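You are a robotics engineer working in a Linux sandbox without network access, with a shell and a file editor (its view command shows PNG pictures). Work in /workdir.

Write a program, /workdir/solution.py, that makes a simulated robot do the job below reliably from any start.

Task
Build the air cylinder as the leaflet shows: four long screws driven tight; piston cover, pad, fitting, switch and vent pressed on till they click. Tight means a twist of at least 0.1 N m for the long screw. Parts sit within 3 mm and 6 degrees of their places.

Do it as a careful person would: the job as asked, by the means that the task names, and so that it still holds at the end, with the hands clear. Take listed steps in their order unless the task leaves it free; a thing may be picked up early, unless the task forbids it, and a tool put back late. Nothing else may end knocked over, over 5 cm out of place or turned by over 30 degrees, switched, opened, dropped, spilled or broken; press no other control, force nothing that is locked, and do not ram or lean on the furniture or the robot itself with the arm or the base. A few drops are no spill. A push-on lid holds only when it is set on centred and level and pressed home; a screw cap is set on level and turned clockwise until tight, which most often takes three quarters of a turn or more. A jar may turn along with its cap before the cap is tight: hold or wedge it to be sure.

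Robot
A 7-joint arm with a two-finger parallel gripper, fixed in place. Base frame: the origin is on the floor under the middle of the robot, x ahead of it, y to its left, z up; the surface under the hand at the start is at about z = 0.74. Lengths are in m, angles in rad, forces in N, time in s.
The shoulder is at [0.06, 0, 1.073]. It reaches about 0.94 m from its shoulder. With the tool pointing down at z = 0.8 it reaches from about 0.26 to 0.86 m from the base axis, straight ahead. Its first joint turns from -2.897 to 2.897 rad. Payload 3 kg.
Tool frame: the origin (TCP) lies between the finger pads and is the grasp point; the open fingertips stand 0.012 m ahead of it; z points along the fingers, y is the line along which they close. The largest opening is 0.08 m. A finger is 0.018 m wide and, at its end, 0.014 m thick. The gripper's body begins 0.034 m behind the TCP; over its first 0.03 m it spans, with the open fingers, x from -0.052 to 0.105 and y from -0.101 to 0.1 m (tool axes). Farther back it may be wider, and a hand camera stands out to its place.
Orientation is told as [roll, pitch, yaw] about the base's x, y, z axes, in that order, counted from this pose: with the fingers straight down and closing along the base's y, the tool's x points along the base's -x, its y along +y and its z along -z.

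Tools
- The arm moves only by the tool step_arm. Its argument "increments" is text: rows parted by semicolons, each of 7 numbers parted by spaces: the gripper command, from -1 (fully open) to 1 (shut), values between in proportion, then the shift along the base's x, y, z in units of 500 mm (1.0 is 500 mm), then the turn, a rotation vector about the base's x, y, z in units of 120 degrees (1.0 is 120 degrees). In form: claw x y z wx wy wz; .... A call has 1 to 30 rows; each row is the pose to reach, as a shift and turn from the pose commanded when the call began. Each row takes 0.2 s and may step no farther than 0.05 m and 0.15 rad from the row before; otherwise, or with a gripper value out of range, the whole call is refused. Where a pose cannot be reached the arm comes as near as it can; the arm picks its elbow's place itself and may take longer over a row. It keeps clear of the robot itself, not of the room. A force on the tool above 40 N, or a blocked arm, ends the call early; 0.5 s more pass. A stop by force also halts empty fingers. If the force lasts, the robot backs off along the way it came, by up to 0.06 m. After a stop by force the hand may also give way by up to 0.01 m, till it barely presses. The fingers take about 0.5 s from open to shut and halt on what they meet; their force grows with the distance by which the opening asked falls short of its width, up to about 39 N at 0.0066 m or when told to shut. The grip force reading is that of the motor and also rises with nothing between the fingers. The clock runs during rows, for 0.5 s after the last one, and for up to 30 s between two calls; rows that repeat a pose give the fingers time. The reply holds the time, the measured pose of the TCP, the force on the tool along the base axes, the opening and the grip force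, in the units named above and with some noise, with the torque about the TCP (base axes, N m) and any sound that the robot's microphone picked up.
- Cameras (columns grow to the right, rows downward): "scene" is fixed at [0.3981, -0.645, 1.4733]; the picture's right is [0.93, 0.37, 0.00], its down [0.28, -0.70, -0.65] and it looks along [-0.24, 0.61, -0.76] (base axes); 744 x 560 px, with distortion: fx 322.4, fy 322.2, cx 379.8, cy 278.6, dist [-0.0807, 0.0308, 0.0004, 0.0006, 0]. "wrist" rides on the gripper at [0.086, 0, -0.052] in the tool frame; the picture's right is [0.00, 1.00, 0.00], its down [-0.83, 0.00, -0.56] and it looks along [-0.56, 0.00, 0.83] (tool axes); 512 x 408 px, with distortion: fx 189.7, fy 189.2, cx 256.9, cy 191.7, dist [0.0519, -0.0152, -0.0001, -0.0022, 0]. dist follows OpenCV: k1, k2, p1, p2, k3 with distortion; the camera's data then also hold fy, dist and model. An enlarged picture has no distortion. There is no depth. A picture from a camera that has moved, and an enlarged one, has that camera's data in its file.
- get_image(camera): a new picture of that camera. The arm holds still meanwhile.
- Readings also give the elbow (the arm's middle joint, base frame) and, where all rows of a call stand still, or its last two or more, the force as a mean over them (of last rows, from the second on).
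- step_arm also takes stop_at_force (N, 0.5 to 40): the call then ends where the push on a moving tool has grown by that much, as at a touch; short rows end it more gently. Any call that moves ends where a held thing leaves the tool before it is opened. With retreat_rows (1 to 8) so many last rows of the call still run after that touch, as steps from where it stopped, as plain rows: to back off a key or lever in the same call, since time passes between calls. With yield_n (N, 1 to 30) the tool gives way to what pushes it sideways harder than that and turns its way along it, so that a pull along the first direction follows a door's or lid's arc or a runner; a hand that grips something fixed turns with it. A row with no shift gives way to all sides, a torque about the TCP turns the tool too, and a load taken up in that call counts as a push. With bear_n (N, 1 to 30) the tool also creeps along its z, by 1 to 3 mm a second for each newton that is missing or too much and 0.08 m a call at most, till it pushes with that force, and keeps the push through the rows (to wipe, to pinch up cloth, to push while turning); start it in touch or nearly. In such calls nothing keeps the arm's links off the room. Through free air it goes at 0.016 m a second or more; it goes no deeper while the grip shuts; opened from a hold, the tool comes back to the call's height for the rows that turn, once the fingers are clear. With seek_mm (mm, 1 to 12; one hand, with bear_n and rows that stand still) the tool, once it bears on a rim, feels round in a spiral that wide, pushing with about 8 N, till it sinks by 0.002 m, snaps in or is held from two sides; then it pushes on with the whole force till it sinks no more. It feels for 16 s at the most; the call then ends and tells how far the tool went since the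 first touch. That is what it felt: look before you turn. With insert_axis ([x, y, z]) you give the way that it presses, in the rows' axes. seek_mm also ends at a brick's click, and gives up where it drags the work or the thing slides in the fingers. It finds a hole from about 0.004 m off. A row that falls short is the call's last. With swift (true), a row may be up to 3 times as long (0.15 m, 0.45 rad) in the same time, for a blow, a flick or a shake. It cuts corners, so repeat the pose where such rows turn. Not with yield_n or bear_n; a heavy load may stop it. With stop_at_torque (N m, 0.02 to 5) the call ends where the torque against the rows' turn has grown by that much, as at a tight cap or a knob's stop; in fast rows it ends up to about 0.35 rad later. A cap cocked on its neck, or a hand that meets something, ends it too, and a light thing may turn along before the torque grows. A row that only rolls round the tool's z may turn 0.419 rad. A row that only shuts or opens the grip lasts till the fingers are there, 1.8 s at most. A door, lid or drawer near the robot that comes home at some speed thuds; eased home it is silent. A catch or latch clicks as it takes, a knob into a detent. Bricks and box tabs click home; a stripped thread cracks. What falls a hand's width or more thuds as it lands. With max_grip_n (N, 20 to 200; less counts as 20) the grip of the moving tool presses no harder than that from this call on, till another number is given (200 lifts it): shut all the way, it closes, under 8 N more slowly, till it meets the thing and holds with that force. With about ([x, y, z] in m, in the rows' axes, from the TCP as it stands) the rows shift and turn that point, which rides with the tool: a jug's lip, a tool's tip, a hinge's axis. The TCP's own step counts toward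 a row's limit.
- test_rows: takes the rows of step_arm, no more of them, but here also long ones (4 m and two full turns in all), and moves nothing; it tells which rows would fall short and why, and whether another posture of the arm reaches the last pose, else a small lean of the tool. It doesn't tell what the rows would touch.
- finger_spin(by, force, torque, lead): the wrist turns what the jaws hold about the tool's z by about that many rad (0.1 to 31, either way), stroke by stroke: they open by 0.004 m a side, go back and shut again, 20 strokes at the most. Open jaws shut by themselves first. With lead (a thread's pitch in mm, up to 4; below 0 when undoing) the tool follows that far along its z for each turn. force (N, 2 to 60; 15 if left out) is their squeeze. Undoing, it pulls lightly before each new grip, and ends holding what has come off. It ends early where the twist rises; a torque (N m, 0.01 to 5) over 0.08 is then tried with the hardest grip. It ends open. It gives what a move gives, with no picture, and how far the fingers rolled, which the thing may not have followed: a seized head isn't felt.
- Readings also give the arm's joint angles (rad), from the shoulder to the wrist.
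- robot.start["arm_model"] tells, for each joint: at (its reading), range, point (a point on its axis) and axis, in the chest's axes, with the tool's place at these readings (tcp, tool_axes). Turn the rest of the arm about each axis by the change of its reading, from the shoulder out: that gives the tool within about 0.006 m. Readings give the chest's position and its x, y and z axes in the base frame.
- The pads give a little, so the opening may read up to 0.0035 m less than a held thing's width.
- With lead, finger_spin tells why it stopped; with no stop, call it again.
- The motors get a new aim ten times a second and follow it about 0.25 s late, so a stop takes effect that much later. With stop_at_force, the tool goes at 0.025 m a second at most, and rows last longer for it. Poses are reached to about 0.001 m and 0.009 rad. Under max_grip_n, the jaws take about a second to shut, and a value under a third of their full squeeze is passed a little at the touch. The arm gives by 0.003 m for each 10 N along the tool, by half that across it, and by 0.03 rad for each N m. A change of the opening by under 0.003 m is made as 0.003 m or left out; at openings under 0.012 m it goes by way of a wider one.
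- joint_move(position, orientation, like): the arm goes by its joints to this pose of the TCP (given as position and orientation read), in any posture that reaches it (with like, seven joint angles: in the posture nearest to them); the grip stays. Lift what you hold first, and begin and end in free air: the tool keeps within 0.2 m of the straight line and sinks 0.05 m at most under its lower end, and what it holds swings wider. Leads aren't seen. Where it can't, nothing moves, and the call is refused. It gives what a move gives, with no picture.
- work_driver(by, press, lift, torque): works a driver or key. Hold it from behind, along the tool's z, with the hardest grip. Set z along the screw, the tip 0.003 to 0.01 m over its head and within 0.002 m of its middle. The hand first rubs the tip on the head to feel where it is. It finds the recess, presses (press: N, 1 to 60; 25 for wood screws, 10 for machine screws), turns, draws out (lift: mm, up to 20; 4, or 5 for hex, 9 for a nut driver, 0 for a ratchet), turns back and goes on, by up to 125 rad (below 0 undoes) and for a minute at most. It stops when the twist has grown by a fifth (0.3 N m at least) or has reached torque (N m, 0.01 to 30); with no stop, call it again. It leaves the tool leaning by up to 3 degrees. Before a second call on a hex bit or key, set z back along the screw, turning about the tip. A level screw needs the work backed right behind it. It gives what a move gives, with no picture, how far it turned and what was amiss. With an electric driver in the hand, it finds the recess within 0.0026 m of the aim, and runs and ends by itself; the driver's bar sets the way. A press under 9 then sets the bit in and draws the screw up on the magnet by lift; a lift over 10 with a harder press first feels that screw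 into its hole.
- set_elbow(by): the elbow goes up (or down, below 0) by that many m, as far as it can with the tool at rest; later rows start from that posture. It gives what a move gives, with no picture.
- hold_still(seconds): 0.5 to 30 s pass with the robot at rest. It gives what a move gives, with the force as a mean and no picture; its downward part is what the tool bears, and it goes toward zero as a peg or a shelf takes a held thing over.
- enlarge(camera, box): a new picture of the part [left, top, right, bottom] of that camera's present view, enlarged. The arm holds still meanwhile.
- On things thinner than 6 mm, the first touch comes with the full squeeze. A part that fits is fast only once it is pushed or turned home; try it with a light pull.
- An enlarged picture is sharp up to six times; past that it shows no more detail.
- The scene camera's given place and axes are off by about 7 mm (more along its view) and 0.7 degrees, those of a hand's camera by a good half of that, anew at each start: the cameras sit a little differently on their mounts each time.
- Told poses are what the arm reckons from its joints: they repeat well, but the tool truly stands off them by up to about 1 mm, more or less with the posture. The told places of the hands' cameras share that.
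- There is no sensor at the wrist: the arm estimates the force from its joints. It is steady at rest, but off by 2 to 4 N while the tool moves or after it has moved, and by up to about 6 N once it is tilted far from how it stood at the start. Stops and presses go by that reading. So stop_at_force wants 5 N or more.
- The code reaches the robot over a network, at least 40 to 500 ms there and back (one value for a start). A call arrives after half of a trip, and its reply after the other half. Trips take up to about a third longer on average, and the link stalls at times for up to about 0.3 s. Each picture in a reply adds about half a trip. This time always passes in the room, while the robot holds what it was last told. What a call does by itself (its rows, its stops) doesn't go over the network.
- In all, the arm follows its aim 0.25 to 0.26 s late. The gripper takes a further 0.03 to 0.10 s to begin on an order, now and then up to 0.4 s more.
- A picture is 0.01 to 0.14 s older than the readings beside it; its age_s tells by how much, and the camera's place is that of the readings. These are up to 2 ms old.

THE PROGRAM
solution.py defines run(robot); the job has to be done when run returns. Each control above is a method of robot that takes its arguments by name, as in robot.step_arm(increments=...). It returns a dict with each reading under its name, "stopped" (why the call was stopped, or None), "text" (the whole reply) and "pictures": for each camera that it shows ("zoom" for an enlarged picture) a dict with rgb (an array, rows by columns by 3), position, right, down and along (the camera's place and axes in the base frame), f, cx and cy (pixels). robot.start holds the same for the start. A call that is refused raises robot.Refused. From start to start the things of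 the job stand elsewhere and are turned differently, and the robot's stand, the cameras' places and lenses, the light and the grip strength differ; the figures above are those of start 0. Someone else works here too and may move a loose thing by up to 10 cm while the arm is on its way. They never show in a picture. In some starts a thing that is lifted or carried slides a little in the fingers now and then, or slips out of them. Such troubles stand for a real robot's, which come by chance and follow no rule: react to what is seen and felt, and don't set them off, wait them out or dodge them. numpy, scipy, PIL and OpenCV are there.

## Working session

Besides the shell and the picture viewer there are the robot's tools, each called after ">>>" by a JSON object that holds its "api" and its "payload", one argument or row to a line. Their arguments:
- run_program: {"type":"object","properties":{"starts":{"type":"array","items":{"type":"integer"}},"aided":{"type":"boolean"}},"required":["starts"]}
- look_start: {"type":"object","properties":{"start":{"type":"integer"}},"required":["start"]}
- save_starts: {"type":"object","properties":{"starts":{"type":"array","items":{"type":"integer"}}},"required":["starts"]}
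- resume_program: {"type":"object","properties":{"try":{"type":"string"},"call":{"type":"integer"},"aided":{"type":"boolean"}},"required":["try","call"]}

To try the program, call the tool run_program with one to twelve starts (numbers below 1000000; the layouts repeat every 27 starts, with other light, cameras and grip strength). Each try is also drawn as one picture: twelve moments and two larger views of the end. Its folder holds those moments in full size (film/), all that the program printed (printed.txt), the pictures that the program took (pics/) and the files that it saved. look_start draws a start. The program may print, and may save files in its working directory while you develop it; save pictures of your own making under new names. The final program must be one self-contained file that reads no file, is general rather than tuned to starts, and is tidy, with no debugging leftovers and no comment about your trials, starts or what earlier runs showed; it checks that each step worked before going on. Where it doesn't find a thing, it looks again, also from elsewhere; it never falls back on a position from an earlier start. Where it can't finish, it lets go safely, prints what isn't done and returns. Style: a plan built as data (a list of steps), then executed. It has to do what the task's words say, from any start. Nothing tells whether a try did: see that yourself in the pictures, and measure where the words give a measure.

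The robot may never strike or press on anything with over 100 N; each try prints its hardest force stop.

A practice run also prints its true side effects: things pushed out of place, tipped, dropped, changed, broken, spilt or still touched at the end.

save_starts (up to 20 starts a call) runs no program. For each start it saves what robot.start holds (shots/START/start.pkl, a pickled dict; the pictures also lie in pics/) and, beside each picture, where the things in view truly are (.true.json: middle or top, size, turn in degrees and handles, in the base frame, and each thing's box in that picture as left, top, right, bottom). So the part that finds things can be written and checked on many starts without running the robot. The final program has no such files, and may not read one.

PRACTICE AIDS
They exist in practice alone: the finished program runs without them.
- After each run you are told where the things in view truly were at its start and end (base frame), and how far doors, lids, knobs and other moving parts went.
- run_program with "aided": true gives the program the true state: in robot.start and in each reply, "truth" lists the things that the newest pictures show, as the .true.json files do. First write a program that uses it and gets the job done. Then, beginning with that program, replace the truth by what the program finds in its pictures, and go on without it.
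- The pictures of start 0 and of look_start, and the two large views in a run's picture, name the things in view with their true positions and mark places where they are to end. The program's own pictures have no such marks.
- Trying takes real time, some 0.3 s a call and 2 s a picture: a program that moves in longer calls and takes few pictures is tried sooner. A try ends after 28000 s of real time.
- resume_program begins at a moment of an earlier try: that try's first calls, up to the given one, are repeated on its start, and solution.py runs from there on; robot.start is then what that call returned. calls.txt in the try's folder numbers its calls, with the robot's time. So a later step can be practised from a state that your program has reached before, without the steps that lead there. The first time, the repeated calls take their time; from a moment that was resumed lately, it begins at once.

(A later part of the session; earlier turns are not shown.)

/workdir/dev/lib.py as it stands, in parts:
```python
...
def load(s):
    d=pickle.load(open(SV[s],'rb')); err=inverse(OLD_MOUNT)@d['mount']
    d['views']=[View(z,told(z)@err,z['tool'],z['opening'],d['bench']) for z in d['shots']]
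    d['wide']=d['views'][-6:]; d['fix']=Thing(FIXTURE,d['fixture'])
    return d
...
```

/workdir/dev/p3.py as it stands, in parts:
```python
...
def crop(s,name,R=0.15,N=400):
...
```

>>> {"api": "run_program", "payload": {
  "starts": [340,341,342,343,344,345,346,347,348,349,350,351]
}}

```text
start 340: the program ran to its end; ended at 1069 s after 560 calls; force stops 0; side effects: none; picture: runs/056_start340/film.png
truly, at the start (base frame, m): piston rod middle [0.183, 0.658, 0.818], turned 30.0 degrees; piston seal middle [0.516, 0.493, 0.744], turned 154.0 degrees; magnet ring middle [0.424, 0.226, 0.744], turned -76.0 degrees; piston seal middle [0.271, 0.77, 0.744], turned 102.0 degrees; return spring middle [0.402, 0.592, 0.76], turned -93.0 degrees; bumper ring middle [0.405, 0.333, 0.744], turned -142.0 degrees; barrel gasket middle [0.371, 0.398, 0.758], turned -39.0 degrees; cylinder barrel middle [0.679, 0.257, 0.79], turned 116.0 degrees; front cap middle [0.632, 0.405, 0.752], turned 16.0 degrees; rod bush middle [0.615, 0.105, 0.751], turned -152.0 degrees; wiper ring middle [0.519, 0.242, 0.744], turned -180.0 degrees; piston cover middle [0.491, 0.569, 0.744], turned 141.0 degrees; stopper pad middle [0.788, -0.037, 0.751], turned 34.0 degrees; air fitting middle [0.147, 0.494, 0.748], turned 85.0 degrees; vent filter middle [0.452, 0.284, 0.748], turned 98.0 degrees; piston switch middle [0.345, 0.498, 0.775], turned -54.0 degrees
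truly, at the end (base frame, m): barrel gasket middle [0.541, 0.357, 0.776], turned -62.0 degrees; cylinder barrel middle [0.541, 0.357, 0.828], turned 111.0 degrees; front cap middle [0.552, 0.368, 0.884], turned -45.0 degrees; rod bush middle [0.541, 0.357, 0.89], turned -76.0 degrees; wiper ring middle [0.541, 0.357, 0.905], turned -152.0 degrees; stopper pad middle [0.541, 0.357, 0.93], turned 112.0 degrees; air fitting middle [0.578, 0.32, 0.781], turned -120.0 degrees; vent filter middle [0.574, 0.389, 0.906], turned 103.0 degrees; piston switch middle [0.506, 0.392, 0.787], turned 135.0 degrees; long screw middle [0.541, 0.387, 0.833], turned -7.0 degrees; long screw middle [0.571, 0.357, 0.833], turned -95.0 degrees; long screw middle [0.541, 0.327, 0.833], turned -30.0 degrees; long screw middle [0.511, 0.357, 0.833], turned -93.0 degrees; electric cross screwdriver middle [0.826, 0.223, 0.899], turned -60.0 degrees; leaflet middle [0.671, 0.636, 0.873], turned -47.0 degrees; cap rest middle [0.605, 0.187, 0.746], turned -45.0 degrees
While trying to put the spring in its place: things about the spring are not where they were.
While trying to put the front cap in its place: the front cap has gone astray.
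The air cylinder is built.

start 341: the program ran to its end; ended at 1027 s after 632 calls; force stops 0; side effects: none; picture: runs/056_start341/film.png
truly, at the start (base frame, m): piston rod middle [0.523, 0.578, 0.818], turned 152.0 degrees; piston seal middle [0.666, 0.405, 0.744], turned 73.0 degrees; magnet ring middle [0.395, 0.456, 0.744], turned -155.0 degrees; piston seal middle [0.251, 0.687, 0.744], turned -116.0 degrees; return spring middle [0.512, 0.657, 0.76], turned 63.0 degrees; bumper ring middle [0.342, 0.522, 0.744], turned -110.0 degrees; barrel gasket middle [0.348, 0.382, 0.758], turned -34.0 degrees; cylinder barrel middle [0.593, 0.49, 0.79], turned 53.0 degrees; front cap middle [0.681, 0.231, 0.752], turned 48.0 degrees; rod bush middle [0.504, 0.258, 0.751], turned -39.0 degrees; wiper ring middle [0.721, 0.29, 0.744], turned -172.0 degrees; piston cover middle [0.422, 0.335, 0.744], turned -18.0 degrees; stopper pad middle [0.855, -0.07, 0.751], turned -69.0 degrees; air fitting middle [0.274, 0.448, 0.748], turned 17.0 degrees; vent filter middle [0.672, 0.324, 0.748], turned -43.0 degrees; piston switch middle [0.467, 0.525, 0.775], turned -44.0 degrees
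truly, at the end (base frame, m): cylinder barrel middle [0.577, 0.321, 0.828], turned 42.0 degrees; front cap middle [0.587, 0.333, 0.884], turned -45.0 degrees; rod bush middle [0.577, 0.322, 0.89], turned -35.0 degrees; wiper ring middle [0.577, 0.322, 0.905], turned -81.0 degrees; stopper pad middle [0.577, 0.322, 0.93], turned -34.0 degrees; air fitting middle [0.613, 0.285, 0.781], turned -104.0 degrees; vent filter middle [0.609, 0.354, 0.906], turned 105.0 degrees; piston switch middle [0.541, 0.357, 0.787], turned -45.0 degrees; long screw middle [0.576, 0.351, 0.833], turned -50.0 degrees; long screw middle [0.606, 0.322, 0.833], turned -79.0 degrees; long screw middle [0.576, 0.292, 0.833], turned -35.0 degrees; long screw middle [0.547, 0.322, 0.833], turned -96.0 degrees; electric cross screwdriver middle [0.818, 0.186, 0.899], turned -38.0 degrees; way bar (green end pushed in: it drives in; red: o middle [0.814, 0.183, 0.848], slid to 0.005 (shut -0.005, open 0.005); leaflet middle [0.782, 0.568, 0.873], turned -49.0 degrees; cap rest middle [0.64, 0.152, 0.746], turned -45.0 degrees
truly, parts that move: way bar (green end pushed in: it drives in; red: o slides from -5 (shut) to 5 (open) mm: 5 at the start, 5 to 5 on the way, 5 at the end
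While trying to move aside the parts that would be hard to get at: things about the pad are not where they were.
While trying to put the spring in its place: the spring has gone astray.
While trying to put the front cap in its place: the front cap has gone astray.
The air cylinder is built.

start 342: the program ran to its end; ended at 1139 s after 603 calls; force stops 0; side effects: none; picture: runs/056_start342/film.png
truly, at the start (base frame, m): piston rod middle [0.206, 0.455, 0.818], turned -21.0 degrees; piston seal middle [0.159, 0.562, 0.744], turned -164.0 degrees; magnet ring middle [0.398, 0.317, 0.744], turned 109.0 degrees; piston seal middle [0.193, 0.495, 0.744], turned 57.0 degrees; return spring middle [0.132, 0.62, 0.76], turned -54.0 degrees; bumper ring middle [0.23, 0.698, 0.744], turned -168.0 degrees; barrel gasket middle [0.349, 0.385, 0.758], turned -42.0 degrees; cylinder barrel middle [0.446, 0.269, 0.79], turned 136.0 degrees; front cap middle [0.637, 0.38, 0.755], turned -167.0 degrees; rod bush middle [0.629, 0.098, 0.751], turned 180.0 degrees; wiper ring middle [0.744, -0.004, 0.744], turned 145.0 degrees; piston cover middle [0.283, 0.427, 0.744], turned -141.0 degrees; stopper pad middle [0.886, 0.13, 0.751], turned 72.0 degrees; air fitting middle [0.405, 0.655, 0.748], turned 112.0 degrees; vent filter middle [0.256, 0.526, 0.748], turned 83.0 degrees; piston switch middle [0.379, 0.497, 0.775], turned -44.0 degrees
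truly, at the end (base frame, m): barrel gasket middle [0.541, 0.357, 0.776], turned -81.0 degrees; cylinder barrel middle [0.541, 0.357, 0.828], turned 136.0 degrees; front cap middle [0.552, 0.368, 0.884], turned -45.0 degrees; rod bush middle [0.541, 0.357, 0.89], turned -145.0 degrees; wiper ring middle [0.541, 0.357, 0.905], turned -79.0 degrees; stopper pad middle [0.541, 0.357, 0.93], turned -55.0 degrees; air fitting middle [0.578, 0.32, 0.781], turned -75.0 degrees; vent filter middle [0.573, 0.389, 0.906], turned 104.0 degrees; piston switch middle [0.506, 0.392, 0.787], turned -46.0 degrees; long screw middle [0.541, 0.387, 0.833], turned -52.0 degrees; long screw middle [0.571, 0.357, 0.833], turned -105.0 degrees; long screw middle [0.541, 0.327, 0.833], turned -48.0 degrees; long screw middle [0.511, 0.357, 0.833], turned -100.0 degrees; leaflet middle [0.756, 0.583, 0.873], turned -41.0 degrees; electric cross screwdriver middle [0.867, 0.262, 0.899], turned -38.0 degrees; cap rest middle [0.605, 0.187, 0.746], turned -45.0 degrees
While trying to put the magnet in its place: row 1 steps farther than a row can; nothing moved.
While trying to put the magnet in its place: row 1 steps farther than a row can; nothing moved.
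While trying to put the wiper in its place: things about the wiper are not where they were.
The air cylinder is built.

start 343: the program ran to its end; ended at 918 s after 532 calls; force stops 0; side effects: none; picture: runs/056_start343/film.png
truly, at the start (base frame, m): piston rod middle [0.388, 0.412, 0.818], turned 35.0 degrees; piston seal middle [0.283, 0.512, 0.744], turned -11.0 degrees; magnet ring middle [0.563, 0.186, 0.744], turned -42.0 degrees; piston seal middle [0.729, 0.286, 0.744], turned 152.0 degrees; return spring middle [0.365, 0.486, 0.76], turned -65.0 degrees; bumper ring middle [0.325, 0.392, 0.744], turned 71.0 degrees; barrel gasket middle [0.436, 0.362, 0.758], turned -44.0 degrees; cylinder barrel middle [0.794, 0.183, 0.79], turned -149.0 degrees; front cap middle [0.532, 0.236, 0.755], turned 12.0 degrees; rod bush middle [0.657, -0.009, 0.751], turned -128.0 degrees; wiper ring middle [0.568, 0.114, 0.744], turned 142.0 degrees; piston cover middle [0.23, 0.569, 0.744], turned 27.0 degrees; stopper pad middle [0.866, -0.148, 0.751], turned 7.0 degrees; air fitting middle [0.725, 0.435, 0.748], turned 34.0 degrees; vent filter middle [0.658, 0.425, 0.748], turned -101.0 degrees; piston switch middle [0.54, 0.527, 0.775], turned -31.0 degrees
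truly, at the end (base frame, m): piston rod middle [0.612, 0.286, 0.852], turned 15.0 degrees; cylinder barrel middle [0.612, 0.287, 0.828], turned -133.0 degrees; front cap middle [0.622, 0.297, 0.884], turned -45.0 degrees; rod bush middle [0.612, 0.286, 0.89], turned -64.0 degrees; wiper ring middle [0.612, 0.286, 0.905], turned 162.0 degrees; stopper pad middle [0.612, 0.286, 0.93], turned -87.0 degrees; air fitting middle [0.648, 0.249, 0.781], turned -120.0 degrees; vent filter middle [0.644, 0.319, 0.906], turned 107.0 degrees; piston switch middle [0.576, 0.322, 0.787], turned -45.0 degrees; long screw middle [0.582, 0.286, 0.833], turned -95.0 degrees; long screw middle [0.612, 0.316, 0.833], turned -4.0 degrees; long screw middle [0.612, 0.257, 0.833], turned -25.0 degrees; long screw middle [0.641, 0.286, 0.833], turned -65.0 degrees; leaflet middle [0.804, 0.526, 0.873], turned -36.0 degrees; electric cross screwdriver middle [0.915, 0.149, 0.899], turned -52.0 degrees; cap rest middle [0.675, 0.117, 0.746], turned -45.0 degrees
The air cylinder is built.

start 344: the program ran to its end; ended at 881 s after 502 calls; force stops 0; side effects: none; picture: runs/056_start344/film.png
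truly, at the start (base frame, m): piston rod middle [0.043, 0.673, 0.818], turned 12.0 degrees; piston seal middle [-0.245, 0.393, 0.744], turned 123.0 degrees; magnet ring middle [-0.021, 0.653, 0.744], turned -88.0 degrees; piston seal middle [-0.108, 0.727, 0.744], turned -62.0 degrees; return spring middle [0.069, 0.571, 0.76], turned 3.0 degrees; bumper ring middle [-0.049, 0.424, 0.744], turned -36.0 degrees; barrel gasket middle [0.093, 0.409, 0.758], turned -4.0 degrees; cylinder barrel middle [0.15, 0.655, 0.79], turned -3.0 degrees; front cap middle [0.229, 0.409, 0.752], turned -104.0 degrees; rod bush middle [0.387, 0.577, 0.751], turned -104.0 degrees; wiper ring middle [0.336, 0.446, 0.744], turned -11.0 degrees; piston cover middle [-0.119, 0.418, 0.744], turned -152.0 degrees; stopper pad middle [0.7, 0.399, 0.751], turned -105.0 degrees; air fitting middle [-0.259, 0.508, 0.748], turned -26.0 degrees; vent filter middle [0.116, 0.56, 0.748], turned 65.0 degrees; piston switch middle [-0.003, 0.547, 0.775], turned 1.0 degrees
truly, at the end (base frame, m): piston rod middle [0.23, 0.535, 0.852], turned -4.0 degrees; cylinder barrel middle [0.23, 0.535, 0.828], turned -10.0 degrees; front cap middle [0.23, 0.55, 0.884], turned 0.0 degrees; rod bush middle [0.23, 0.535, 0.89], turned -71.0 degrees; wiper ring middle [0.23, 0.535, 0.905], turned 65.0 degrees; stopper pad middle [0.23, 0.535, 0.93], turned -54.0 degrees; air fitting middle [0.282, 0.535, 0.781], turned -63.0 degrees; vent filter middle [0.23, 0.581, 0.906], turned -145.0 degrees; piston switch middle [0.18, 0.535, 0.787], turned -180.0 degrees; long screw middle [0.209, 0.556, 0.833], turned -13.0 degrees; long screw middle [0.209, 0.514, 0.833], turned -66.0 degrees; long screw middle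 [0.251, 0.514, 0.833], turned 2.0 degrees; long screw middle [0.251, 0.556, 0.833], turned -26.0 degrees; leaflet middle [0.226, 0.847, 0.873], turned -2.0 degrees; electric cross screwdriver middle [0.531, 0.663, 0.899], turned -35.0 degrees; cap rest middle [0.395, 0.46, 0.746], turned 0.0 degrees
While trying to put the seal in its place: things about the seal are not where they were.
The air cylinder is built.

start 345: the program ran to its end; ended at 853 s after 501 calls; force stops 0; side effects: none; picture: runs/056_start345/film.png
truly, at the start (base frame, m): piston rod middle [0.187, 0.349, 0.818], turned 84.0 degrees; piston seal middle [0.233, 0.523, 0.744], turned -163.0 degrees; magnet ring middle [0.281, 0.304, 0.744], turned -120.0 degrees; piston seal middle [0.668, 0.24, 0.744], turned 143.0 degrees; return spring middle [0.454, 0.261, 0.76], turned 67.0 degrees; bumper ring middle [0.546, 0.558, 0.744], turned 2.0 degrees; barrel gasket middle [0.389, 0.191, 0.758], turned -62.0 degrees; cylinder barrel middle [0.523, 0.298, 0.79], turned 93.0 degrees; front cap middle [0.535, 0.103, 0.755], turned 3.0 degrees; rod bush middle [0.728, 0.171, 0.751], turned -96.0 degrees; wiper ring middle [0.762, -0.208, 0.744], turned -88.0 degrees; piston cover middle [0.234, 0.415, 0.744], turned 110.0 degrees; stopper pad middle [0.672, -0.118, 0.751], turned -135.0 degrees; air fitting middle [0.447, 0.456, 0.748], turned -53.0 degrees; vent filter middle [0.329, 0.281, 0.748], turned 104.0 degrees; piston switch middle [0.432, 0.383, 0.775], turned -32.0 degrees
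truly, at the end (base frame, m): piston rod middle [0.576, 0.18, 0.852], turned 29.0 degrees; barrel gasket middle [0.576, 0.18, 0.776], turned -92.0 degrees; cylinder barrel middle [0.577, 0.18, 0.828], turned 60.0 degrees; front cap middle [0.587, 0.191, 0.884], turned -45.0 degrees; rod bush middle [0.576, 0.18, 0.89], turned -56.0 degrees; wiper ring middle [0.577, 0.18, 0.905], turned 54.0 degrees; stopper pad middle [0.576, 0.18, 0.93], turned -123.0 degrees; air fitting middle [0.613, 0.143, 0.781], turned -102.0 degrees; vent filter middle [0.609, 0.212, 0.906], turned 106.0 degrees; piston switch middle [0.541, 0.216, 0.787], turned -45.0 degrees; long screw middle [0.547, 0.18, 0.833], turned -121.0 degrees; long screw middle [0.606, 0.18, 0.833], turned -88.0 degrees; long screw middle [0.576, 0.15, 0.833], turned 11.0 degrees; long screw middle [0.576, 0.21, 0.833], turned -44.0 degrees; leaflet middle [0.763, 0.384, 0.873], turned -36.0 degrees; electric cross screwdriver middle [0.837, 0.002, 0.899], turned -32.0 degrees
The air cylinder is built.

start 346: the program ran to its end; ended at 924 s after 535 calls; force stops 0; side effects: none; picture: runs/056_start346/film.png
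truly, at the start (base frame, m): piston rod middle [0.472, 0.421, 0.753], turned 52.0 degrees; piston seal middle [0.522, 0.072, 0.744], turned -66.0 degrees; magnet ring middle [0.638, 0.408, 0.744], turned 121.0 degrees; piston seal middle [0.144, 0.534, 0.744], turned 127.0 degrees; return spring middle [0.242, 0.518, 0.76], turned -37.0 degrees; bumper ring middle [0.515, 0.164, 0.744], turned 20.0 degrees; barrel gasket middle [0.445, 0.218, 0.758], turned -32.0 degrees; cylinder barrel middle [0.701, 0.33, 0.79], turned 115.0 degrees; front cap middle [0.585, 0.118, 0.753], turned 123.0 degrees; rod bush middle [0.725, 0.171, 0.751], turned -159.0 degrees; wiper ring middle [0.647, -0.03, 0.744], turned 56.0 degrees; piston cover middle [0.396, 0.643, 0.744], turned -66.0 degrees; stopper pad middle [0.932, -0.115, 0.751], turned -152.0 degrees; air fitting middle [0.164, 0.561, 0.748], turned 93.0 degrees; vent filter middle [0.618, 0.371, 0.748], turned -127.0 degrees; piston switch middle [0.419, 0.379, 0.775], turned -57.0 degrees
truly, at the end (base frame, m): piston rod middle [0.576, 0.251, 0.852], turned -70.0 degrees; cylinder barrel middle [0.576, 0.251, 0.828], turned 103.0 degrees; front cap middle [0.587, 0.262, 0.884], turned -45.0 degrees; rod bush middle [0.576, 0.251, 0.89], turned -68.0 degrees; wiper ring middle [0.576, 0.251, 0.905], turned 89.0 degrees; stopper pad middle [0.576, 0.251, 0.93], turned -115.0 degrees; vent filter middle [0.609, 0.283, 0.906], turned -167.0 degrees; piston switch middle [0.541, 0.286, 0.787], turned 135.0 degrees; long screw middle [0.547, 0.251, 0.833], turned -105.0 degrees; long screw middle [0.576, 0.281, 0.833], turned -39.0 degrees; long screw middle [0.576, 0.221, 0.833], turned -43.0 degrees; long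 screw middle [0.606, 0.251, 0.833], turned -68.0 degrees; electric cross screwdriver middle [0.869, 0.161, 0.899], turned -66.0 degrees; gasket rest middle [0.445, 0.218, 0.748], turned -32.0 degrees; way bar (green end pushed in: it drives in; red: o middle [0.865, 0.159, 0.848], slid to 0.005 (shut -0.005, open 0.005); leaflet middle [0.698, 0.543, 0.873], turned -44.0 degrees
truly, parts that move: way bar (green end pushed in: it drives in; red: o slides from -5 (shut) to 5 (open) mm: 5 at the start, 5 to 5 on the way, 5 at the end
While trying to move aside the parts that would be hard to get at: the vent has gone astray.
The air cylinder is built.

start 347: the program ran to its end; ended at 807 s after 493 calls; force stops 0; side effects: none; picture: runs/056_start347/film.png
truly, at the start (base frame, m): piston rod middle [0.243, 0.755, 0.818], turned -130.0 degrees; piston seal middle [0.26, 0.49, 0.744], turned -74.0 degrees; magnet ring middle [0.138, 0.576, 0.744], turned -126.0 degrees; piston seal middle [0.427, 0.591, 0.744], turned 168.0 degrees; return spring middle [0.216, 0.597, 0.76], turned 122.0 degrees; bumper ring middle [0.343, 0.724, 0.744], turned -38.0 degrees; barrel gasket middle [0.167, 0.469, 0.758], turned -45.0 degrees; cylinder barrel middle [0.263, 0.382, 0.79], turned 36.0 degrees; front cap middle [0.368, 0.283, 0.752], turned -153.0 degrees; rod bush middle [0.731, 0.094, 0.751], turned 124.0 degrees; wiper ring middle [0.535, 0.341, 0.744], turned -150.0 degrees; piston cover middle [0.102, 0.508, 0.744], turned -149.0 degrees; stopper pad middle [0.527, 0.164, 0.751], turned 76.0 degrees; air fitting middle [0.523, 0.502, 0.748], turned -62.0 degrees; vent filter middle [0.55, 0.457, 0.748], turned -47.0 degrees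; piston switch middle [0.293, 0.612, 0.775], turned -45.0 degrees
truly, at the end (base frame, m): piston rod middle [0.399, 0.428, 0.852], turned -162.0 degrees; cylinder barrel middle [0.4, 0.428, 0.828], turned 19.0 degrees; front cap middle [0.411, 0.439, 0.884], turned -46.0 degrees; rod bush middle [0.399, 0.428, 0.89], turned -164.0 degrees; wiper ring middle [0.399, 0.428, 0.905], turned -74.0 degrees; stopper pad middle [0.399, 0.428, 0.93], turned 86.0 degrees; air fitting middle [0.436, 0.391, 0.781], turned -76.0 degrees; vent filter middle [0.432, 0.46, 0.906], turned 2.0 degrees; piston switch middle [0.364, 0.463, 0.787], turned -45.0 degrees; long screw middle [0.429, 0.428, 0.833], turned -102.0 degrees; long screw middle [0.4, 0.457, 0.833], turned -59.0 degrees; long screw middle [0.4, 0.398, 0.833], turned -70.0 degrees; long screw middle [0.37, 0.428, 0.833], turned -86.0 degrees; leaflet middle [0.619, 0.658, 0.873], turned -49.0 degrees; electric cross screwdriver middle [0.711, 0.297, 0.899], turned -19.0 degrees; cap rest middle [0.463, 0.258, 0.746], turned -45.0 degrees
While trying to put the seal in its place: things about the seal are not where they were.
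The air cylinder is built.

start 348: the program ran to its end; ended at 512 s after 285 calls; force stops 0; side effects: none; picture: runs/056_start348/film.png
truly, at the start (base frame, m): piston rod middle [0.112, 0.529, 0.818], turned 97.0 degrees; piston seal middle [0.139, 0.602, 0.744], turned 85.0 degrees; magnet ring middle [-0.002, 0.667, 0.744], turned -158.0 degrees; piston seal middle [0.533, 0.492, 0.744], turned 134.0 degrees; return spring middle [0.293, 0.814, 0.76], turned 16.0 degrees; bumper ring middle [0.381, 0.573, 0.744], turned -60.0 degrees; barrel gasket middle [0.244, 0.429, 0.758], turned -44.0 degrees; cylinder barrel middle [0.519, 0.122, 0.79], turned 15.0 degrees; front cap middle [0.589, 0.356, 0.752], turned -35.0 degrees; rod bush middle [0.39, 0.271, 0.751], turned -16.0 degrees; wiper ring middle [0.736, 0.097, 0.744], turned -73.0 degrees; piston cover middle [0.222, 0.558, 0.744], turned -11.0 degrees; stopper pad middle [0.742, 0.02, 0.751], turned 39.0 degrees; air fitting middle [0.118, 0.74, 0.748], turned -90.0 degrees; vent filter middle [0.312, 0.325, 0.748], turned 158.0 degrees; piston switch middle [0.281, 0.621, 0.775], turned -43.0 degrees
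truly, at the end (base frame, m): piston rod middle [0.4, 0.428, 0.852], turned 57.0 degrees; piston seal middle [0.4, 0.428, 0.793], turned 48.0 degrees; magnet ring middle [0.399, 0.428, 0.801], turned 152.0 degrees; piston seal middle [0.4, 0.428, 0.809], turned 89.0 degrees; return spring middle [0.353, 0.887, 0.76], turned 17.0 degrees; barrel gasket middle [0.399, 0.428, 0.776], turned -65.0 degrees; cylinder barrel middle [0.519, 0.122, 0.79], turned 15.0 degrees; front cap middle [0.555, 0.416, 0.752], turned -35.0 degrees; rod bush middle [0.39, 0.271, 0.751], turned -16.0 degrees; wiper ring middle [0.736, 0.097, 0.744], turned -73.0 degrees; piston cover middle [0.4, 0.428, 0.817], turned -39.0 degrees; stopper pad middle [0.742, 0.02, 0.751], turned 39.0 degrees; air fitting middle [0.436, 0.391, 0.781], turned -87.0 degrees; vent filter middle [0.312, 0.325, 0.748], turned 158.0 degrees; piston switch middle [0.364, 0.463, 0.787], turned -45.0 degrees; long screw middle [0.568, 0.218, 0.815], turned -50.0 degrees
While trying to put the spring in its place: things about the spring are not where they were.
While trying to put the spring in its place: the hand cannot get at the spring.
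While trying to put the spring in its place: the hand cannot get at the spring.
While trying to put the spring in its place: the hand cannot get at the spring.
While trying to put the spring in its place: the hand cannot get at the spring.
While trying to put the spring in its place: the hand cannot get at the spring.
While trying to put the spring in its place: the hand cannot get at the spring.
While trying to put the spring in its place: the hand cannot get at the spring.
While trying to put the spring in its place: the hand cannot get at the spring.
While trying to put the spring in its place: the hand cannot get at the spring.
While trying to put the spring in its place: the hand cannot get at the spring.
While trying to put the spring in its place: the hand cannot get at the spring.
While trying to put the spring in its place: the hand cannot get at the spring.
While trying to put the spring in its place: the hand cannot get at the spring.
Stopped: could not put the spring in its place. Not done: put the spring in its place; put the bumper in its place; put the barrel in its place; put the front cap in its place; put the long screw in its place; put the long screw in its place; put the long screw in its place; put the long screw in its place; drive a long screw tight; drive a long screw tight; drive a long screw tight; drive a long screw tight; put the electric driver back in its rack; put the bush in its place; put the wiper in its place; put the pad in its place; press the pad on till it clicks; put the vent in its place; press the vent on till it clicks.

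start 349: the program ran to its end; ended at 905 s after 555 calls; force stops 0; side effects: none; picture: runs/056_start349/film.png
truly, at the start (base frame, m): piston rod middle [0.399, 0.532, 0.818], turned 46.0 degrees; piston seal middle [0.151, 0.704, 0.744], turned 82.0 degrees; magnet ring middle [0.064, 0.621, 0.744], turned 152.0 degrees; piston seal middle [0.42, 0.762, 0.744], turned 36.0 degrees; return spring middle [0.178, 0.575, 0.76], turned 50.0 degrees; bumper ring middle [0.136, 0.628, 0.744], turned 140.0 degrees; barrel gasket middle [0.278, 0.455, 0.758], turned -19.0 degrees; cylinder barrel middle [0.342, 0.375, 0.79], turned 2.0 degrees; front cap middle [0.436, 0.342, 0.755], turned -56.0 degrees; rod bush middle [0.699, 0.038, 0.751], turned 15.0 degrees; wiper ring middle [0.576, 0.215, 0.744], turned 141.0 degrees; piston cover middle [0.199, 0.497, 0.744], turned 52.0 degrees; stopper pad middle [0.611, 0.342, 0.751], turned 135.0 degrees; air fitting middle [0.228, 0.636, 0.748], turned -39.0 degrees; vent filter middle [0.115, 0.55, 0.748], turned 16.0 degrees; piston switch middle [0.337, 0.648, 0.775], turned -45.0 degrees
truly, at the end (base frame, m): piston rod middle [0.47, 0.428, 0.852], turned 35.0 degrees; cylinder barrel middle [0.47, 0.428, 0.828], turned -16.0 degrees; front cap middle [0.481, 0.438, 0.884], turned -46.0 degrees; rod bush middle [0.47, 0.428, 0.89], turned 17.0 degrees; wiper ring middle [0.47, 0.428, 0.905], turned -135.0 degrees; stopper pad middle [0.47, 0.428, 0.93], turned -149.0 degrees; air fitting middle [0.507, 0.391, 0.781], turned -74.0 degrees; vent filter middle [0.503, 0.46, 0.906], turned 5.0 degrees; piston switch middle [0.435, 0.463, 0.787], turned -45.0 degrees; long screw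 middle [0.441, 0.428, 0.833], turned -85.0 degrees; long screw middle [0.47, 0.398, 0.833], turned -45.0 degrees; long screw middle [0.5, 0.428, 0.833], turned -97.0 degrees; long screw middle [0.47, 0.457, 0.833], turned 29.0 degrees; leaflet middle [0.69, 0.605, 0.873], turned -44.0 degrees; electric cross screwdriver middle [0.767, 0.283, 0.899], turned -62.0 degrees; cap rest middle [0.534, 0.258, 0.746], turned -45.0 degrees
While trying to put the spring in its place: the spring has gone astray.
The air cylinder is built.

start 350: the program ran to its end; ended at 828 s after 517 calls; force stops 0; side effects: none; picture: runs/056_start350/film.png
truly, at the start (base frame, m): piston rod middle [0.202, 0.729, 0.753], turned -17.0 degrees; piston seal middle [0.104, 0.456, 0.744], turned 7.0 degrees; magnet ring middle [-0.313, 0.487, 0.744], turned -63.0 degrees; piston seal middle [0.003, 0.732, 0.744], turned -13.0 degrees; return spring middle [0.048, 0.612, 0.76], turned -113.0 degrees; bumper ring middle [-0.317, 0.658, 0.744], turned 62.0 degrees; barrel gasket middle [0.019, 0.495, 0.758], turned 13.0 degrees; cylinder barrel middle [0.156, 0.747, 0.79], turned -163.0 degrees; front cap middle [0.236, 0.492, 0.755], turned -2.0 degrees; rod bush middle [0.373, 0.617, 0.751], turned 173.0 degrees; wiper ring middle [0.413, 0.432, 0.744], turned -158.0 degrees; piston cover middle [-0.113, 0.47, 0.744], turned -88.0 degrees; stopper pad middle [0.548, 0.479, 0.751], turned -145.0 degrees; air fitting middle [-0.203, 0.518, 0.748], turned 1.0 degrees; vent filter middle [-0.236, 0.609, 0.748], turned -10.0 degrees; piston switch middle [-0.025, 0.64, 0.775], turned 0.0 degrees
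truly, at the end (base frame, m): barrel gasket middle [0.18, 0.586, 0.776], turned -6.0 degrees; cylinder barrel middle [0.18, 0.586, 0.828], turned -158.0 degrees; front cap middle [0.18, 0.601, 0.884], turned 0.0 degrees; rod bush middle [0.18, 0.585, 0.89], turned 162.0 degrees; wiper ring middle [0.18, 0.585, 0.905], turned -94.0 degrees; stopper pad middle [0.18, 0.585, 0.93], turned -160.0 degrees; air fitting middle [0.232, 0.585, 0.781], turned 46.0 degrees; vent filter middle [0.18, 0.631, 0.906], turned 151.0 degrees; piston switch middle [0.13, 0.585, 0.787], turned -180.0 degrees; long screw middle [0.159, 0.564, 0.833], turned -42.0 degrees; long screw middle [0.159, 0.606, 0.833], turned 13.0 degrees; long screw middle [0.201, 0.564, 0.833], turned -2.0 degrees; long screw middle [0.201, 0.606, 0.833], turned -33.0 degrees; leaflet middle [0.201, 0.904, 0.873], turned 3.0 degrees; cap rest middle [0.345, 0.51, 0.746], turned 0.0 degrees; electric cross screwdriver middle [0.495, 0.737, 0.899], turned 4.0 degrees
While trying to put the fitting in its place: things about the fitting are not where they were.
The air cylinder is built.

start 351: the program ran to its end; ended at 962 s after 526 calls; force stops 0; side effects: none; picture: runs/056_start351/film.png
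truly, at the start (base frame, m): piston rod middle [0.41, 0.489, 0.818], turned -143.0 degrees; piston seal middle [0.687, 0.413, 0.744], turned -152.0 degrees; magnet ring middle [0.313, 0.529, 0.744], turned 25.0 degrees; piston seal middle [0.456, 0.416, 0.744], turned 70.0 degrees; return spring middle [0.333, 0.467, 0.76], turned -177.0 degrees; bumper ring middle [0.62, 0.429, 0.744], turned -141.0 degrees; barrel gasket middle [0.378, 0.333, 0.758], turned -56.0 degrees; cylinder barrel middle [0.711, -0.038, 0.79], turned -29.0 degrees; front cap middle [0.503, 0.265, 0.755], turned -61.0 degrees; rod bush middle [0.626, 0.155, 0.751], turned -103.0 degrees; wiper ring middle [0.717, 0.045, 0.744], turned 130.0 degrees; piston cover middle [0.431, 0.674, 0.744], turned 36.0 degrees; stopper pad middle [0.902, -0.092, 0.751], turned -88.0 degrees; air fitting middle [0.218, 0.532, 0.748], turned 149.0 degrees; vent filter middle [0.697, 0.308, 0.748], turned 112.0 degrees; piston switch middle [0.537, 0.465, 0.775], turned -48.0 degrees
truly, at the end (base frame, m): cylinder barrel middle [0.612, 0.287, 0.828], turned 4.0 degrees; front cap middle [0.623, 0.297, 0.884], turned -46.0 degrees; rod bush middle [0.612, 0.286, 0.89], turned -16.0 degrees; wiper ring middle [0.612, 0.286, 0.905], turned 111.0 degrees; stopper pad middle [0.612, 0.286, 0.93], turned 98.0 degrees; air fitting middle [0.648, 0.249, 0.781], turned -136.0 degrees; vent filter middle [0.645, 0.318, 0.906], turned -75.0 degrees; piston switch middle [0.576, 0.322, 0.787], turned 135.0 degrees; long screw middle [0.612, 0.316, 0.833], turned -77.0 degrees; long screw middle [0.582, 0.286, 0.833], turned 165.0 degrees; long screw middle [0.612, 0.257, 0.833], turned 3.0 degrees; long screw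 middle [0.641, 0.286, 0.833], turned -96.0 degrees; electric cross screwdriver middle [0.846, 0.188, 0.899], turned -49.0 degrees; way bar (green end pushed in: it drives in; red: o middle [0.843, 0.185, 0.848], slid to 0.005 (shut -0.005, open 0.005); leaflet middle [0.833, 0.485, 0.873], turned -50.0 degrees; electric cross screwdriver shaft middle [0.848, 0.189, 0.795], turned to -9118.6 degrees (shut 0.0, open 360.0)
truly, parts that move: way bar (green end pushed in: it drives in; red: o slides from -5 (shut) to 5 (open) mm: 5 at the start, 5 to 5 on the way, 5 at the end; electric cross screwdriver shaft turns from 0 (shut) to 360 (open) degrees: -9118.6 at the start, -9118.6 to -9118.6 on the way, -9118.6 at the end
The air cylinder is built.
```

View /workdir/runs/056_start346/film.png

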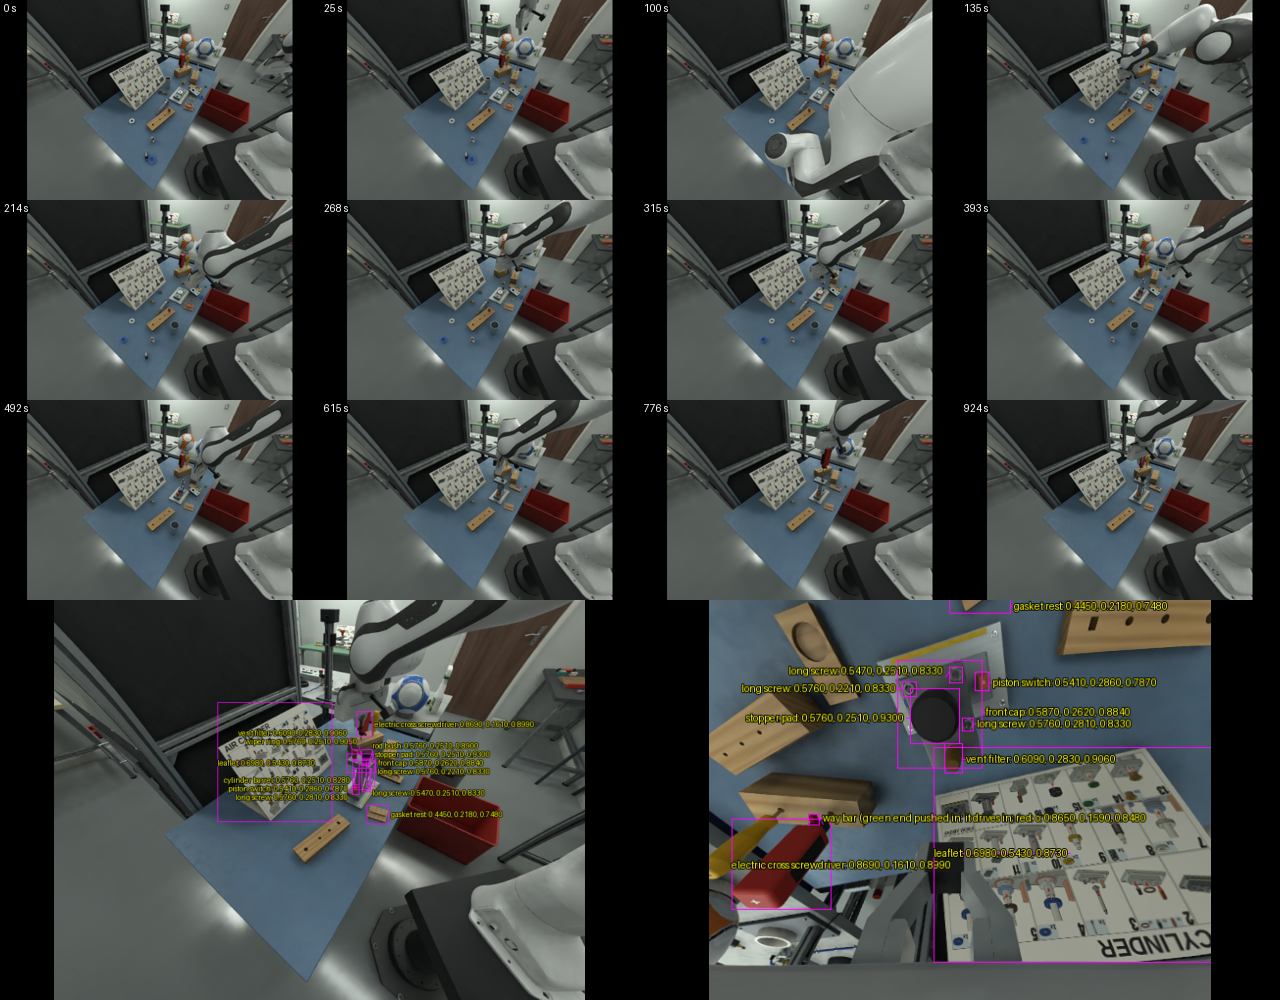

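View /workdir/runs/056_start348/film.png

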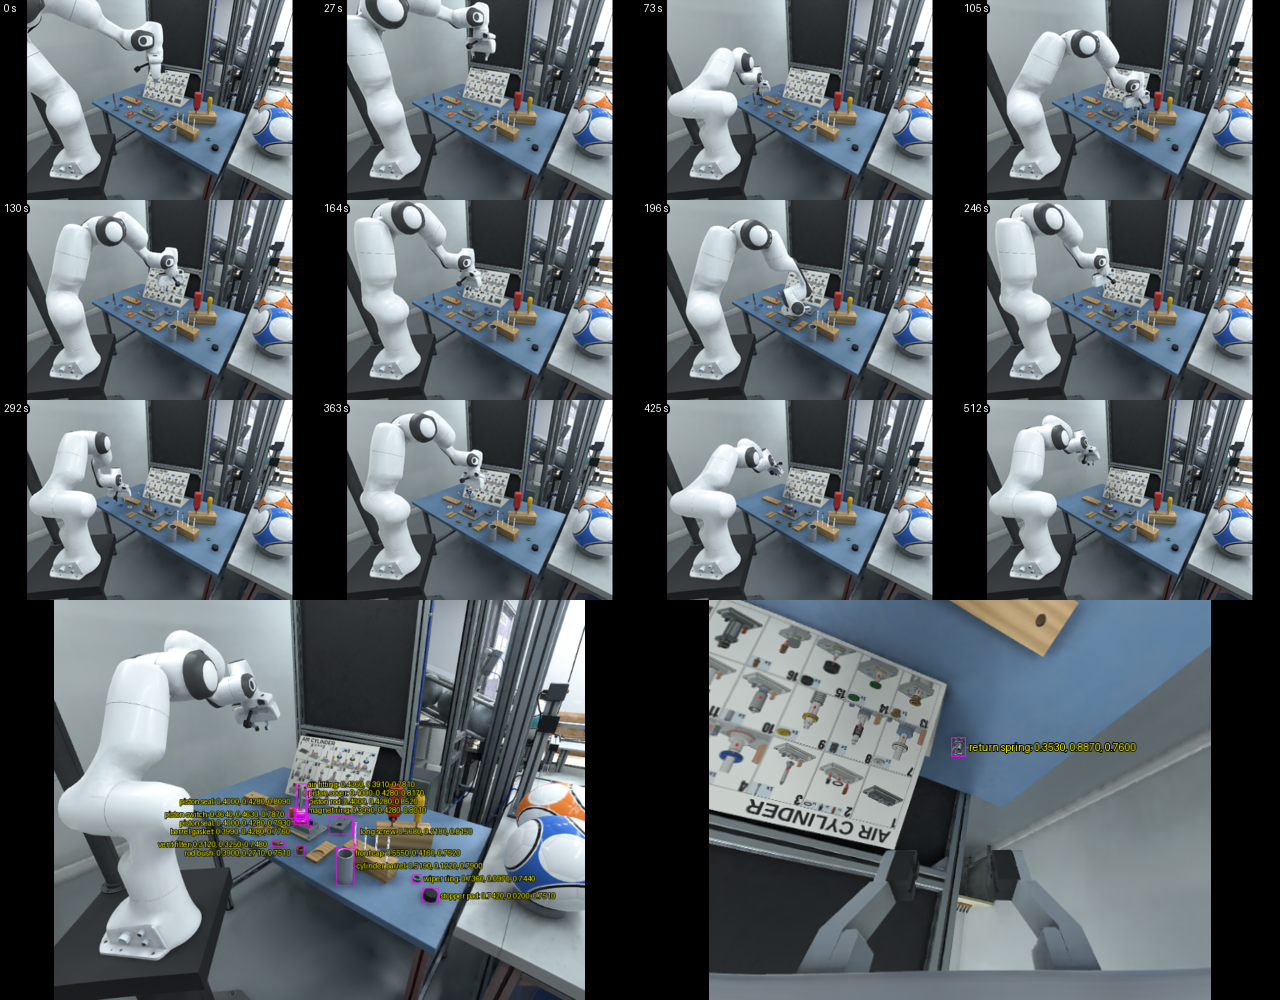

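```bash
cd /workdir; cat dev/src/50_arm.py | sed -n 60,190p; grep -n -i "refus" runs/056_start342/calls.txt | head; cat dev/sheet.py; ls runs/056_start346/pics | tail -5; ls runs/056_start342
```

```text
            q = np.clip(q + step / max(1, np.abs(step).max() / 0.4), self.low, self.high)
        return None

    def may_reach(self, goal):
        return length(goal[:3, 3] - 0.21 * goal[:3, 2] - self.shoulder) < 0.81

    def postures(self, goal):
        """Postures with the tool at goal, the easiest first."""
        if not self.may_reach(goal):
            return []
        found = []
        for roll in (0.0,) if goal[2, 2] < -0.9 else (0.0, -1.4, 1.4):
            seed = np.array([heading(goal[:3, 3] - 0.2 * goal[:3, 2] - self.shoulder), 0.3, 0, 1.9, roll, 1.0, 0])
            tool = self.forward(seed)[0]
            across = tool[:3, :3].T @ turn_between(goal[:3, 2], tool[:3, 2]) @ goal[:3, 0]
            middle = (self.low[6] + self.high[6]) / 2
            seed[6] = np.clip(middle + wrap(heading(across) - middle), self.low[6], self.high[6])
            q = self.solve(goal, seed, relax=True)
            if q is not None and all(length(q - other) > 0.3 for other in found):
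                found.append(q)
        return sorted(found, key=self.strain)


class Arm:
    """Moves the tool and keeps the latest readings."""

    def __init__(self, robot):
        self.robot = robot
        self.chain = Chain(robot.start)
        self.claw = -1.0
        self.offset = np.zeros(3)
        self.sounds = ""            # what the microphone has picked up since this was last emptied
        self.read(robot.start)

    def read(self, reply):
        rot = Rotation.from_euler("xyz", reply["orientation"]).as_matrix() @ TOOL_DOWN
        self.tool = pose(reply["position"] - self.offset, rot)
        self.joints = np.array(reply["joint angles"])
        self.opening = reply["gripper_width"]
        self.force, self.twist = np.array(reply["ft_force"]), reply["moment"][2]
        self.stopped = reply.get("stopped")
        self.sounds += f" {reply.get('heard', '')}"

    def rows(self, steps, **options):
        """One call of step_arm; the steps are shifts and turns from the pose at its start."""
        scaled = np.array(steps) / np.repeat([0.5, 120 * DEG], 3)
        text = "; ".join(" ".join(f"{value:.6f}" for value in [self.claw, *row]) for row in scaled)
        self.read(self.robot.step_arm(increments=text, **options))

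    def move(self, *goals, speed=0.23, **options):
        """Goes straight from goal to goal, at one speed or one for each. Returns whether it got there."""
        path = [self.tool]
        for goal, pace in zip(goals, np.broadcast_to(speed, len(goals))):
            start = path[-1]
            count = max(length(goal[:3, 3] - start[:3, 3]) / (0.2 * pace),
                        length(rotvec_of(goal[:3, :3] @ start[:3, :3].T)) / 0.13)
            path += [blend(start, goal, share) for share in np.linspace(0, 1, int(count + 1.98))[1:]]
        for first in range(1, len(path), 30):
            self.rows([np.r_[t[:3, 3] - self.tool[:3, 3], rotvec_of(t[:3, :3] @ self.tool[:3, :3].T)]
                       for t in path[first:first + 30]], **options)
            if self.stopped:
                return False
        return True

    def glide(self, joints):
        """Goes by rows, and so slowly, along the way that the joints would take to a posture."""
        return self.move(*[self.chain.forward(q)[0] for q in np.linspace(self.joints, joints, 6)[1:]])

    def swing(self, goal, joints):
        """Goes to a pose by the joints or, if the robot refuses that, by rows along the same way."""
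        angles = Rotation.from_matrix(goal[:3, :3] @ TOOL_DOWN).as_euler("xyz")
        try:
            self.read(self.robot.joint_move(position=goal[:3, 3].tolist(), orientation=angles.tolist(),
                                            like=joints.tolist()))
        except self.robot.Refused:
            self.glide(joints)
        return not self.stopped

    def aim_fingers(self, opening):
        """Sets the opening that the fingers take with the next move."""
        self.claw = 1 - 2 * min(opening, WIDE_OPEN) / WIDE_OPEN

    def fingers(self, opening):
        self.aim_fingers(opening)
        self.rows([np.zeros(6)])

    def bear_down(self, force, **options):
        """Creeps straight down till the tool pushes with a force, and keeps that up for a while."""
        self.rows([np.zeros(6)] * 8, bear_n=force, insert_axis=[0, 0, -1], **options)


def told_pose(picture):
    axes = np.stack([picture["right"], picture["down"], picture["along"]], 1)
    return pose(picture["position"], Rotation.from_matrix(axes).as_matrix())


class Camera:
    """The wrist camera."""
    PITCH = 34.16 * DEG
    AXES = turn(-EY * PITCH) @ turn(UP * np.pi / 2)

    def __init__(self, arm):
        self.arm = arm
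        self.lens = arm.robot.start["pictures"]["wrist"]
        self.told_mount = pose(apply(inverse(arm.tool), self.lens["position"]), self.AXES)
        self.error = pose()         # where the camera truly is, seen from where it is told to be
        self.bench = None
        self.pairs = []             # readings of the tool, each with the camera's told pose

    @property
    def mount(self):
        return self.told_mount @ self.error

    def box(self, points):
        """The part of the picture that holds the points."""
        lens = self.lens
        size = np.array(lens["rgb"].shape[1::-1])
        seen = apply(inverse(self.arm.tool @ self.mount), points)
        rays = np.clip(seen[:, :2] / np.maximum(seen[:, 2:], 1e-3), -1.3, 1.3)
        matrix = np.array([[lens["f"], 0, lens["cx"]], [0, lens.get("fy", lens["f"]), lens["cy"]], [0, 0, 1]])
        pixels = cv2.projectPoints(np.c_[rays, np.ones(len(rays))], np.zeros(3), np.zeros(3), matrix,
                                   np.array(lens.get("dist", np.zeros(5)), float))[0][:, 0]
        low, high = np.clip([pixels.min(0), pixels.max(0)], 0, size)
        half = size / 2 * np.clip(((high - low) / size).max(), 1 / 6, 1)
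        middle = np.clip((low + high) / 2, half, size - half)
        return [int(round(value)) for value in [*(middle - half), *(middle + half)]]

    def look(self, points, margin=10 * MM):
        """An enlarged view of the points and a margin about them."""
        points = np.vstack([np.atleast_2d(points) + margin * way for way in [*np.eye(3), *-np.eye(3)]])
        picture = self.arm.robot.enlarge(camera="wrist", box=self.box(points))["pictures"]["zoom"]
import sys,glob,os
from PIL import Image,ImageDraw
run,a,b,step=sys.argv[1],int(sys.argv[2]),int(sys.argv[3]),int(sys.argv[4])
fs=[f for f in sorted(glob.glob(f'/workdir/runs/{run}/pics/*_zoom.png'),key=lambda f:int(os.path.basename(f).split('_')[0])) if a<=int(os.path.basename(f).split('_')[0])<=b][::step][:24]
W=Image.new('RGB',(1920,256*((len(fs)+5)//6)))
for k,f in enumerate(fs):
    im=Image.open(f).convert('RGB'); im.thumbnail((320,256)); ImageDraw.Draw(im).text((3,3),os.path.basename(f),fill='yellow'); W.paste(im,(k%6*320,k//6*256))
W.save(sys.argv[5])
563_zoom.png
565_zoom.json
565_zoom.png
571_zoom.json
571_zoom.png
calls.txt
film
film.png
pics
printed.txt
solution.py
```

```bash
cd /workdir; python3 - <<'EOF'
from PIL import Image, ImageDraw
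import glob, json, os, numpy as np
W=Image.new('RGB',(1920,1140))
for k,s in enumerate(range(340,352)):
    im=Image.open(f'runs/056_start{s}/film.png').convert('RGB').crop((708,600,1212,1000)).resize((480,380))
    ImageDraw.Draw(im).text((4,366),str(s),fill='red'); W.paste(im,(k%4*480,k//4*380))
W.save('dev/ends056.png')
# close-ups of start 346 which hold the fitting's seat
p=np.array([0.612,0.214,0.781]); out=[]
for f in sorted(glob.glob('runs/056_start346/pics/*_zoom.json'),key=lambda f:int(os.path.basename(f).split('_')[0])):
    d=json.load(open(f)); v=p-np.array(d['position']); z=v@d['along']
    u=d['cx']+d['f']*(v@d['right'])/z; w=d['cy']+d['f']*(v@d['down'])/z
    if z>0 and 30<u<480 and 30<w<380: out.append((f,u,w))
out=out[-18:]
W=Image.new('RGB',(1920,768))
for k,(f,u,w) in enumerate(out):
    im=Image.open(f[:-5]+'.png').convert('RGB'); D=ImageDraw.Draw(im); D.ellipse((u-28,w-28,u+28,w+28),outline='yellow'); im.thumbnail((320,256)); ImageDraw.Draw(im).text((3,3),os.path.basename(f),fill='yellow'); W.paste(im,(k%6*320,k//6*256))
W.save('dev/fit346.png')
EOF
awk '{t=$2+0; if (t-p>7) print "gap", t-p, $0; p=t}' runs/056_start342/calls.txt | head -30; head -3 runs/056_start342/calls.txt; grep -v "step_arm$\|joint_move$\|enlarge$" runs/056_start342/calls.txt | head
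```

```text
gap 33.5 23 67.1 s joint_move
gap 31.2 27 100.8 s joint_move
gap 9.1 392 753.2 s step_arm
gap 17.7 403 785.0 s step_arm
gap 17.7 417 821.5 s step_arm
gap 7.8 429 844.2 s step_arm
gap 7.9 575 1093.9 s joint_move
1 3.0 s joint_move
2 3.4 s enlarge
3 6.8 s joint_move
```

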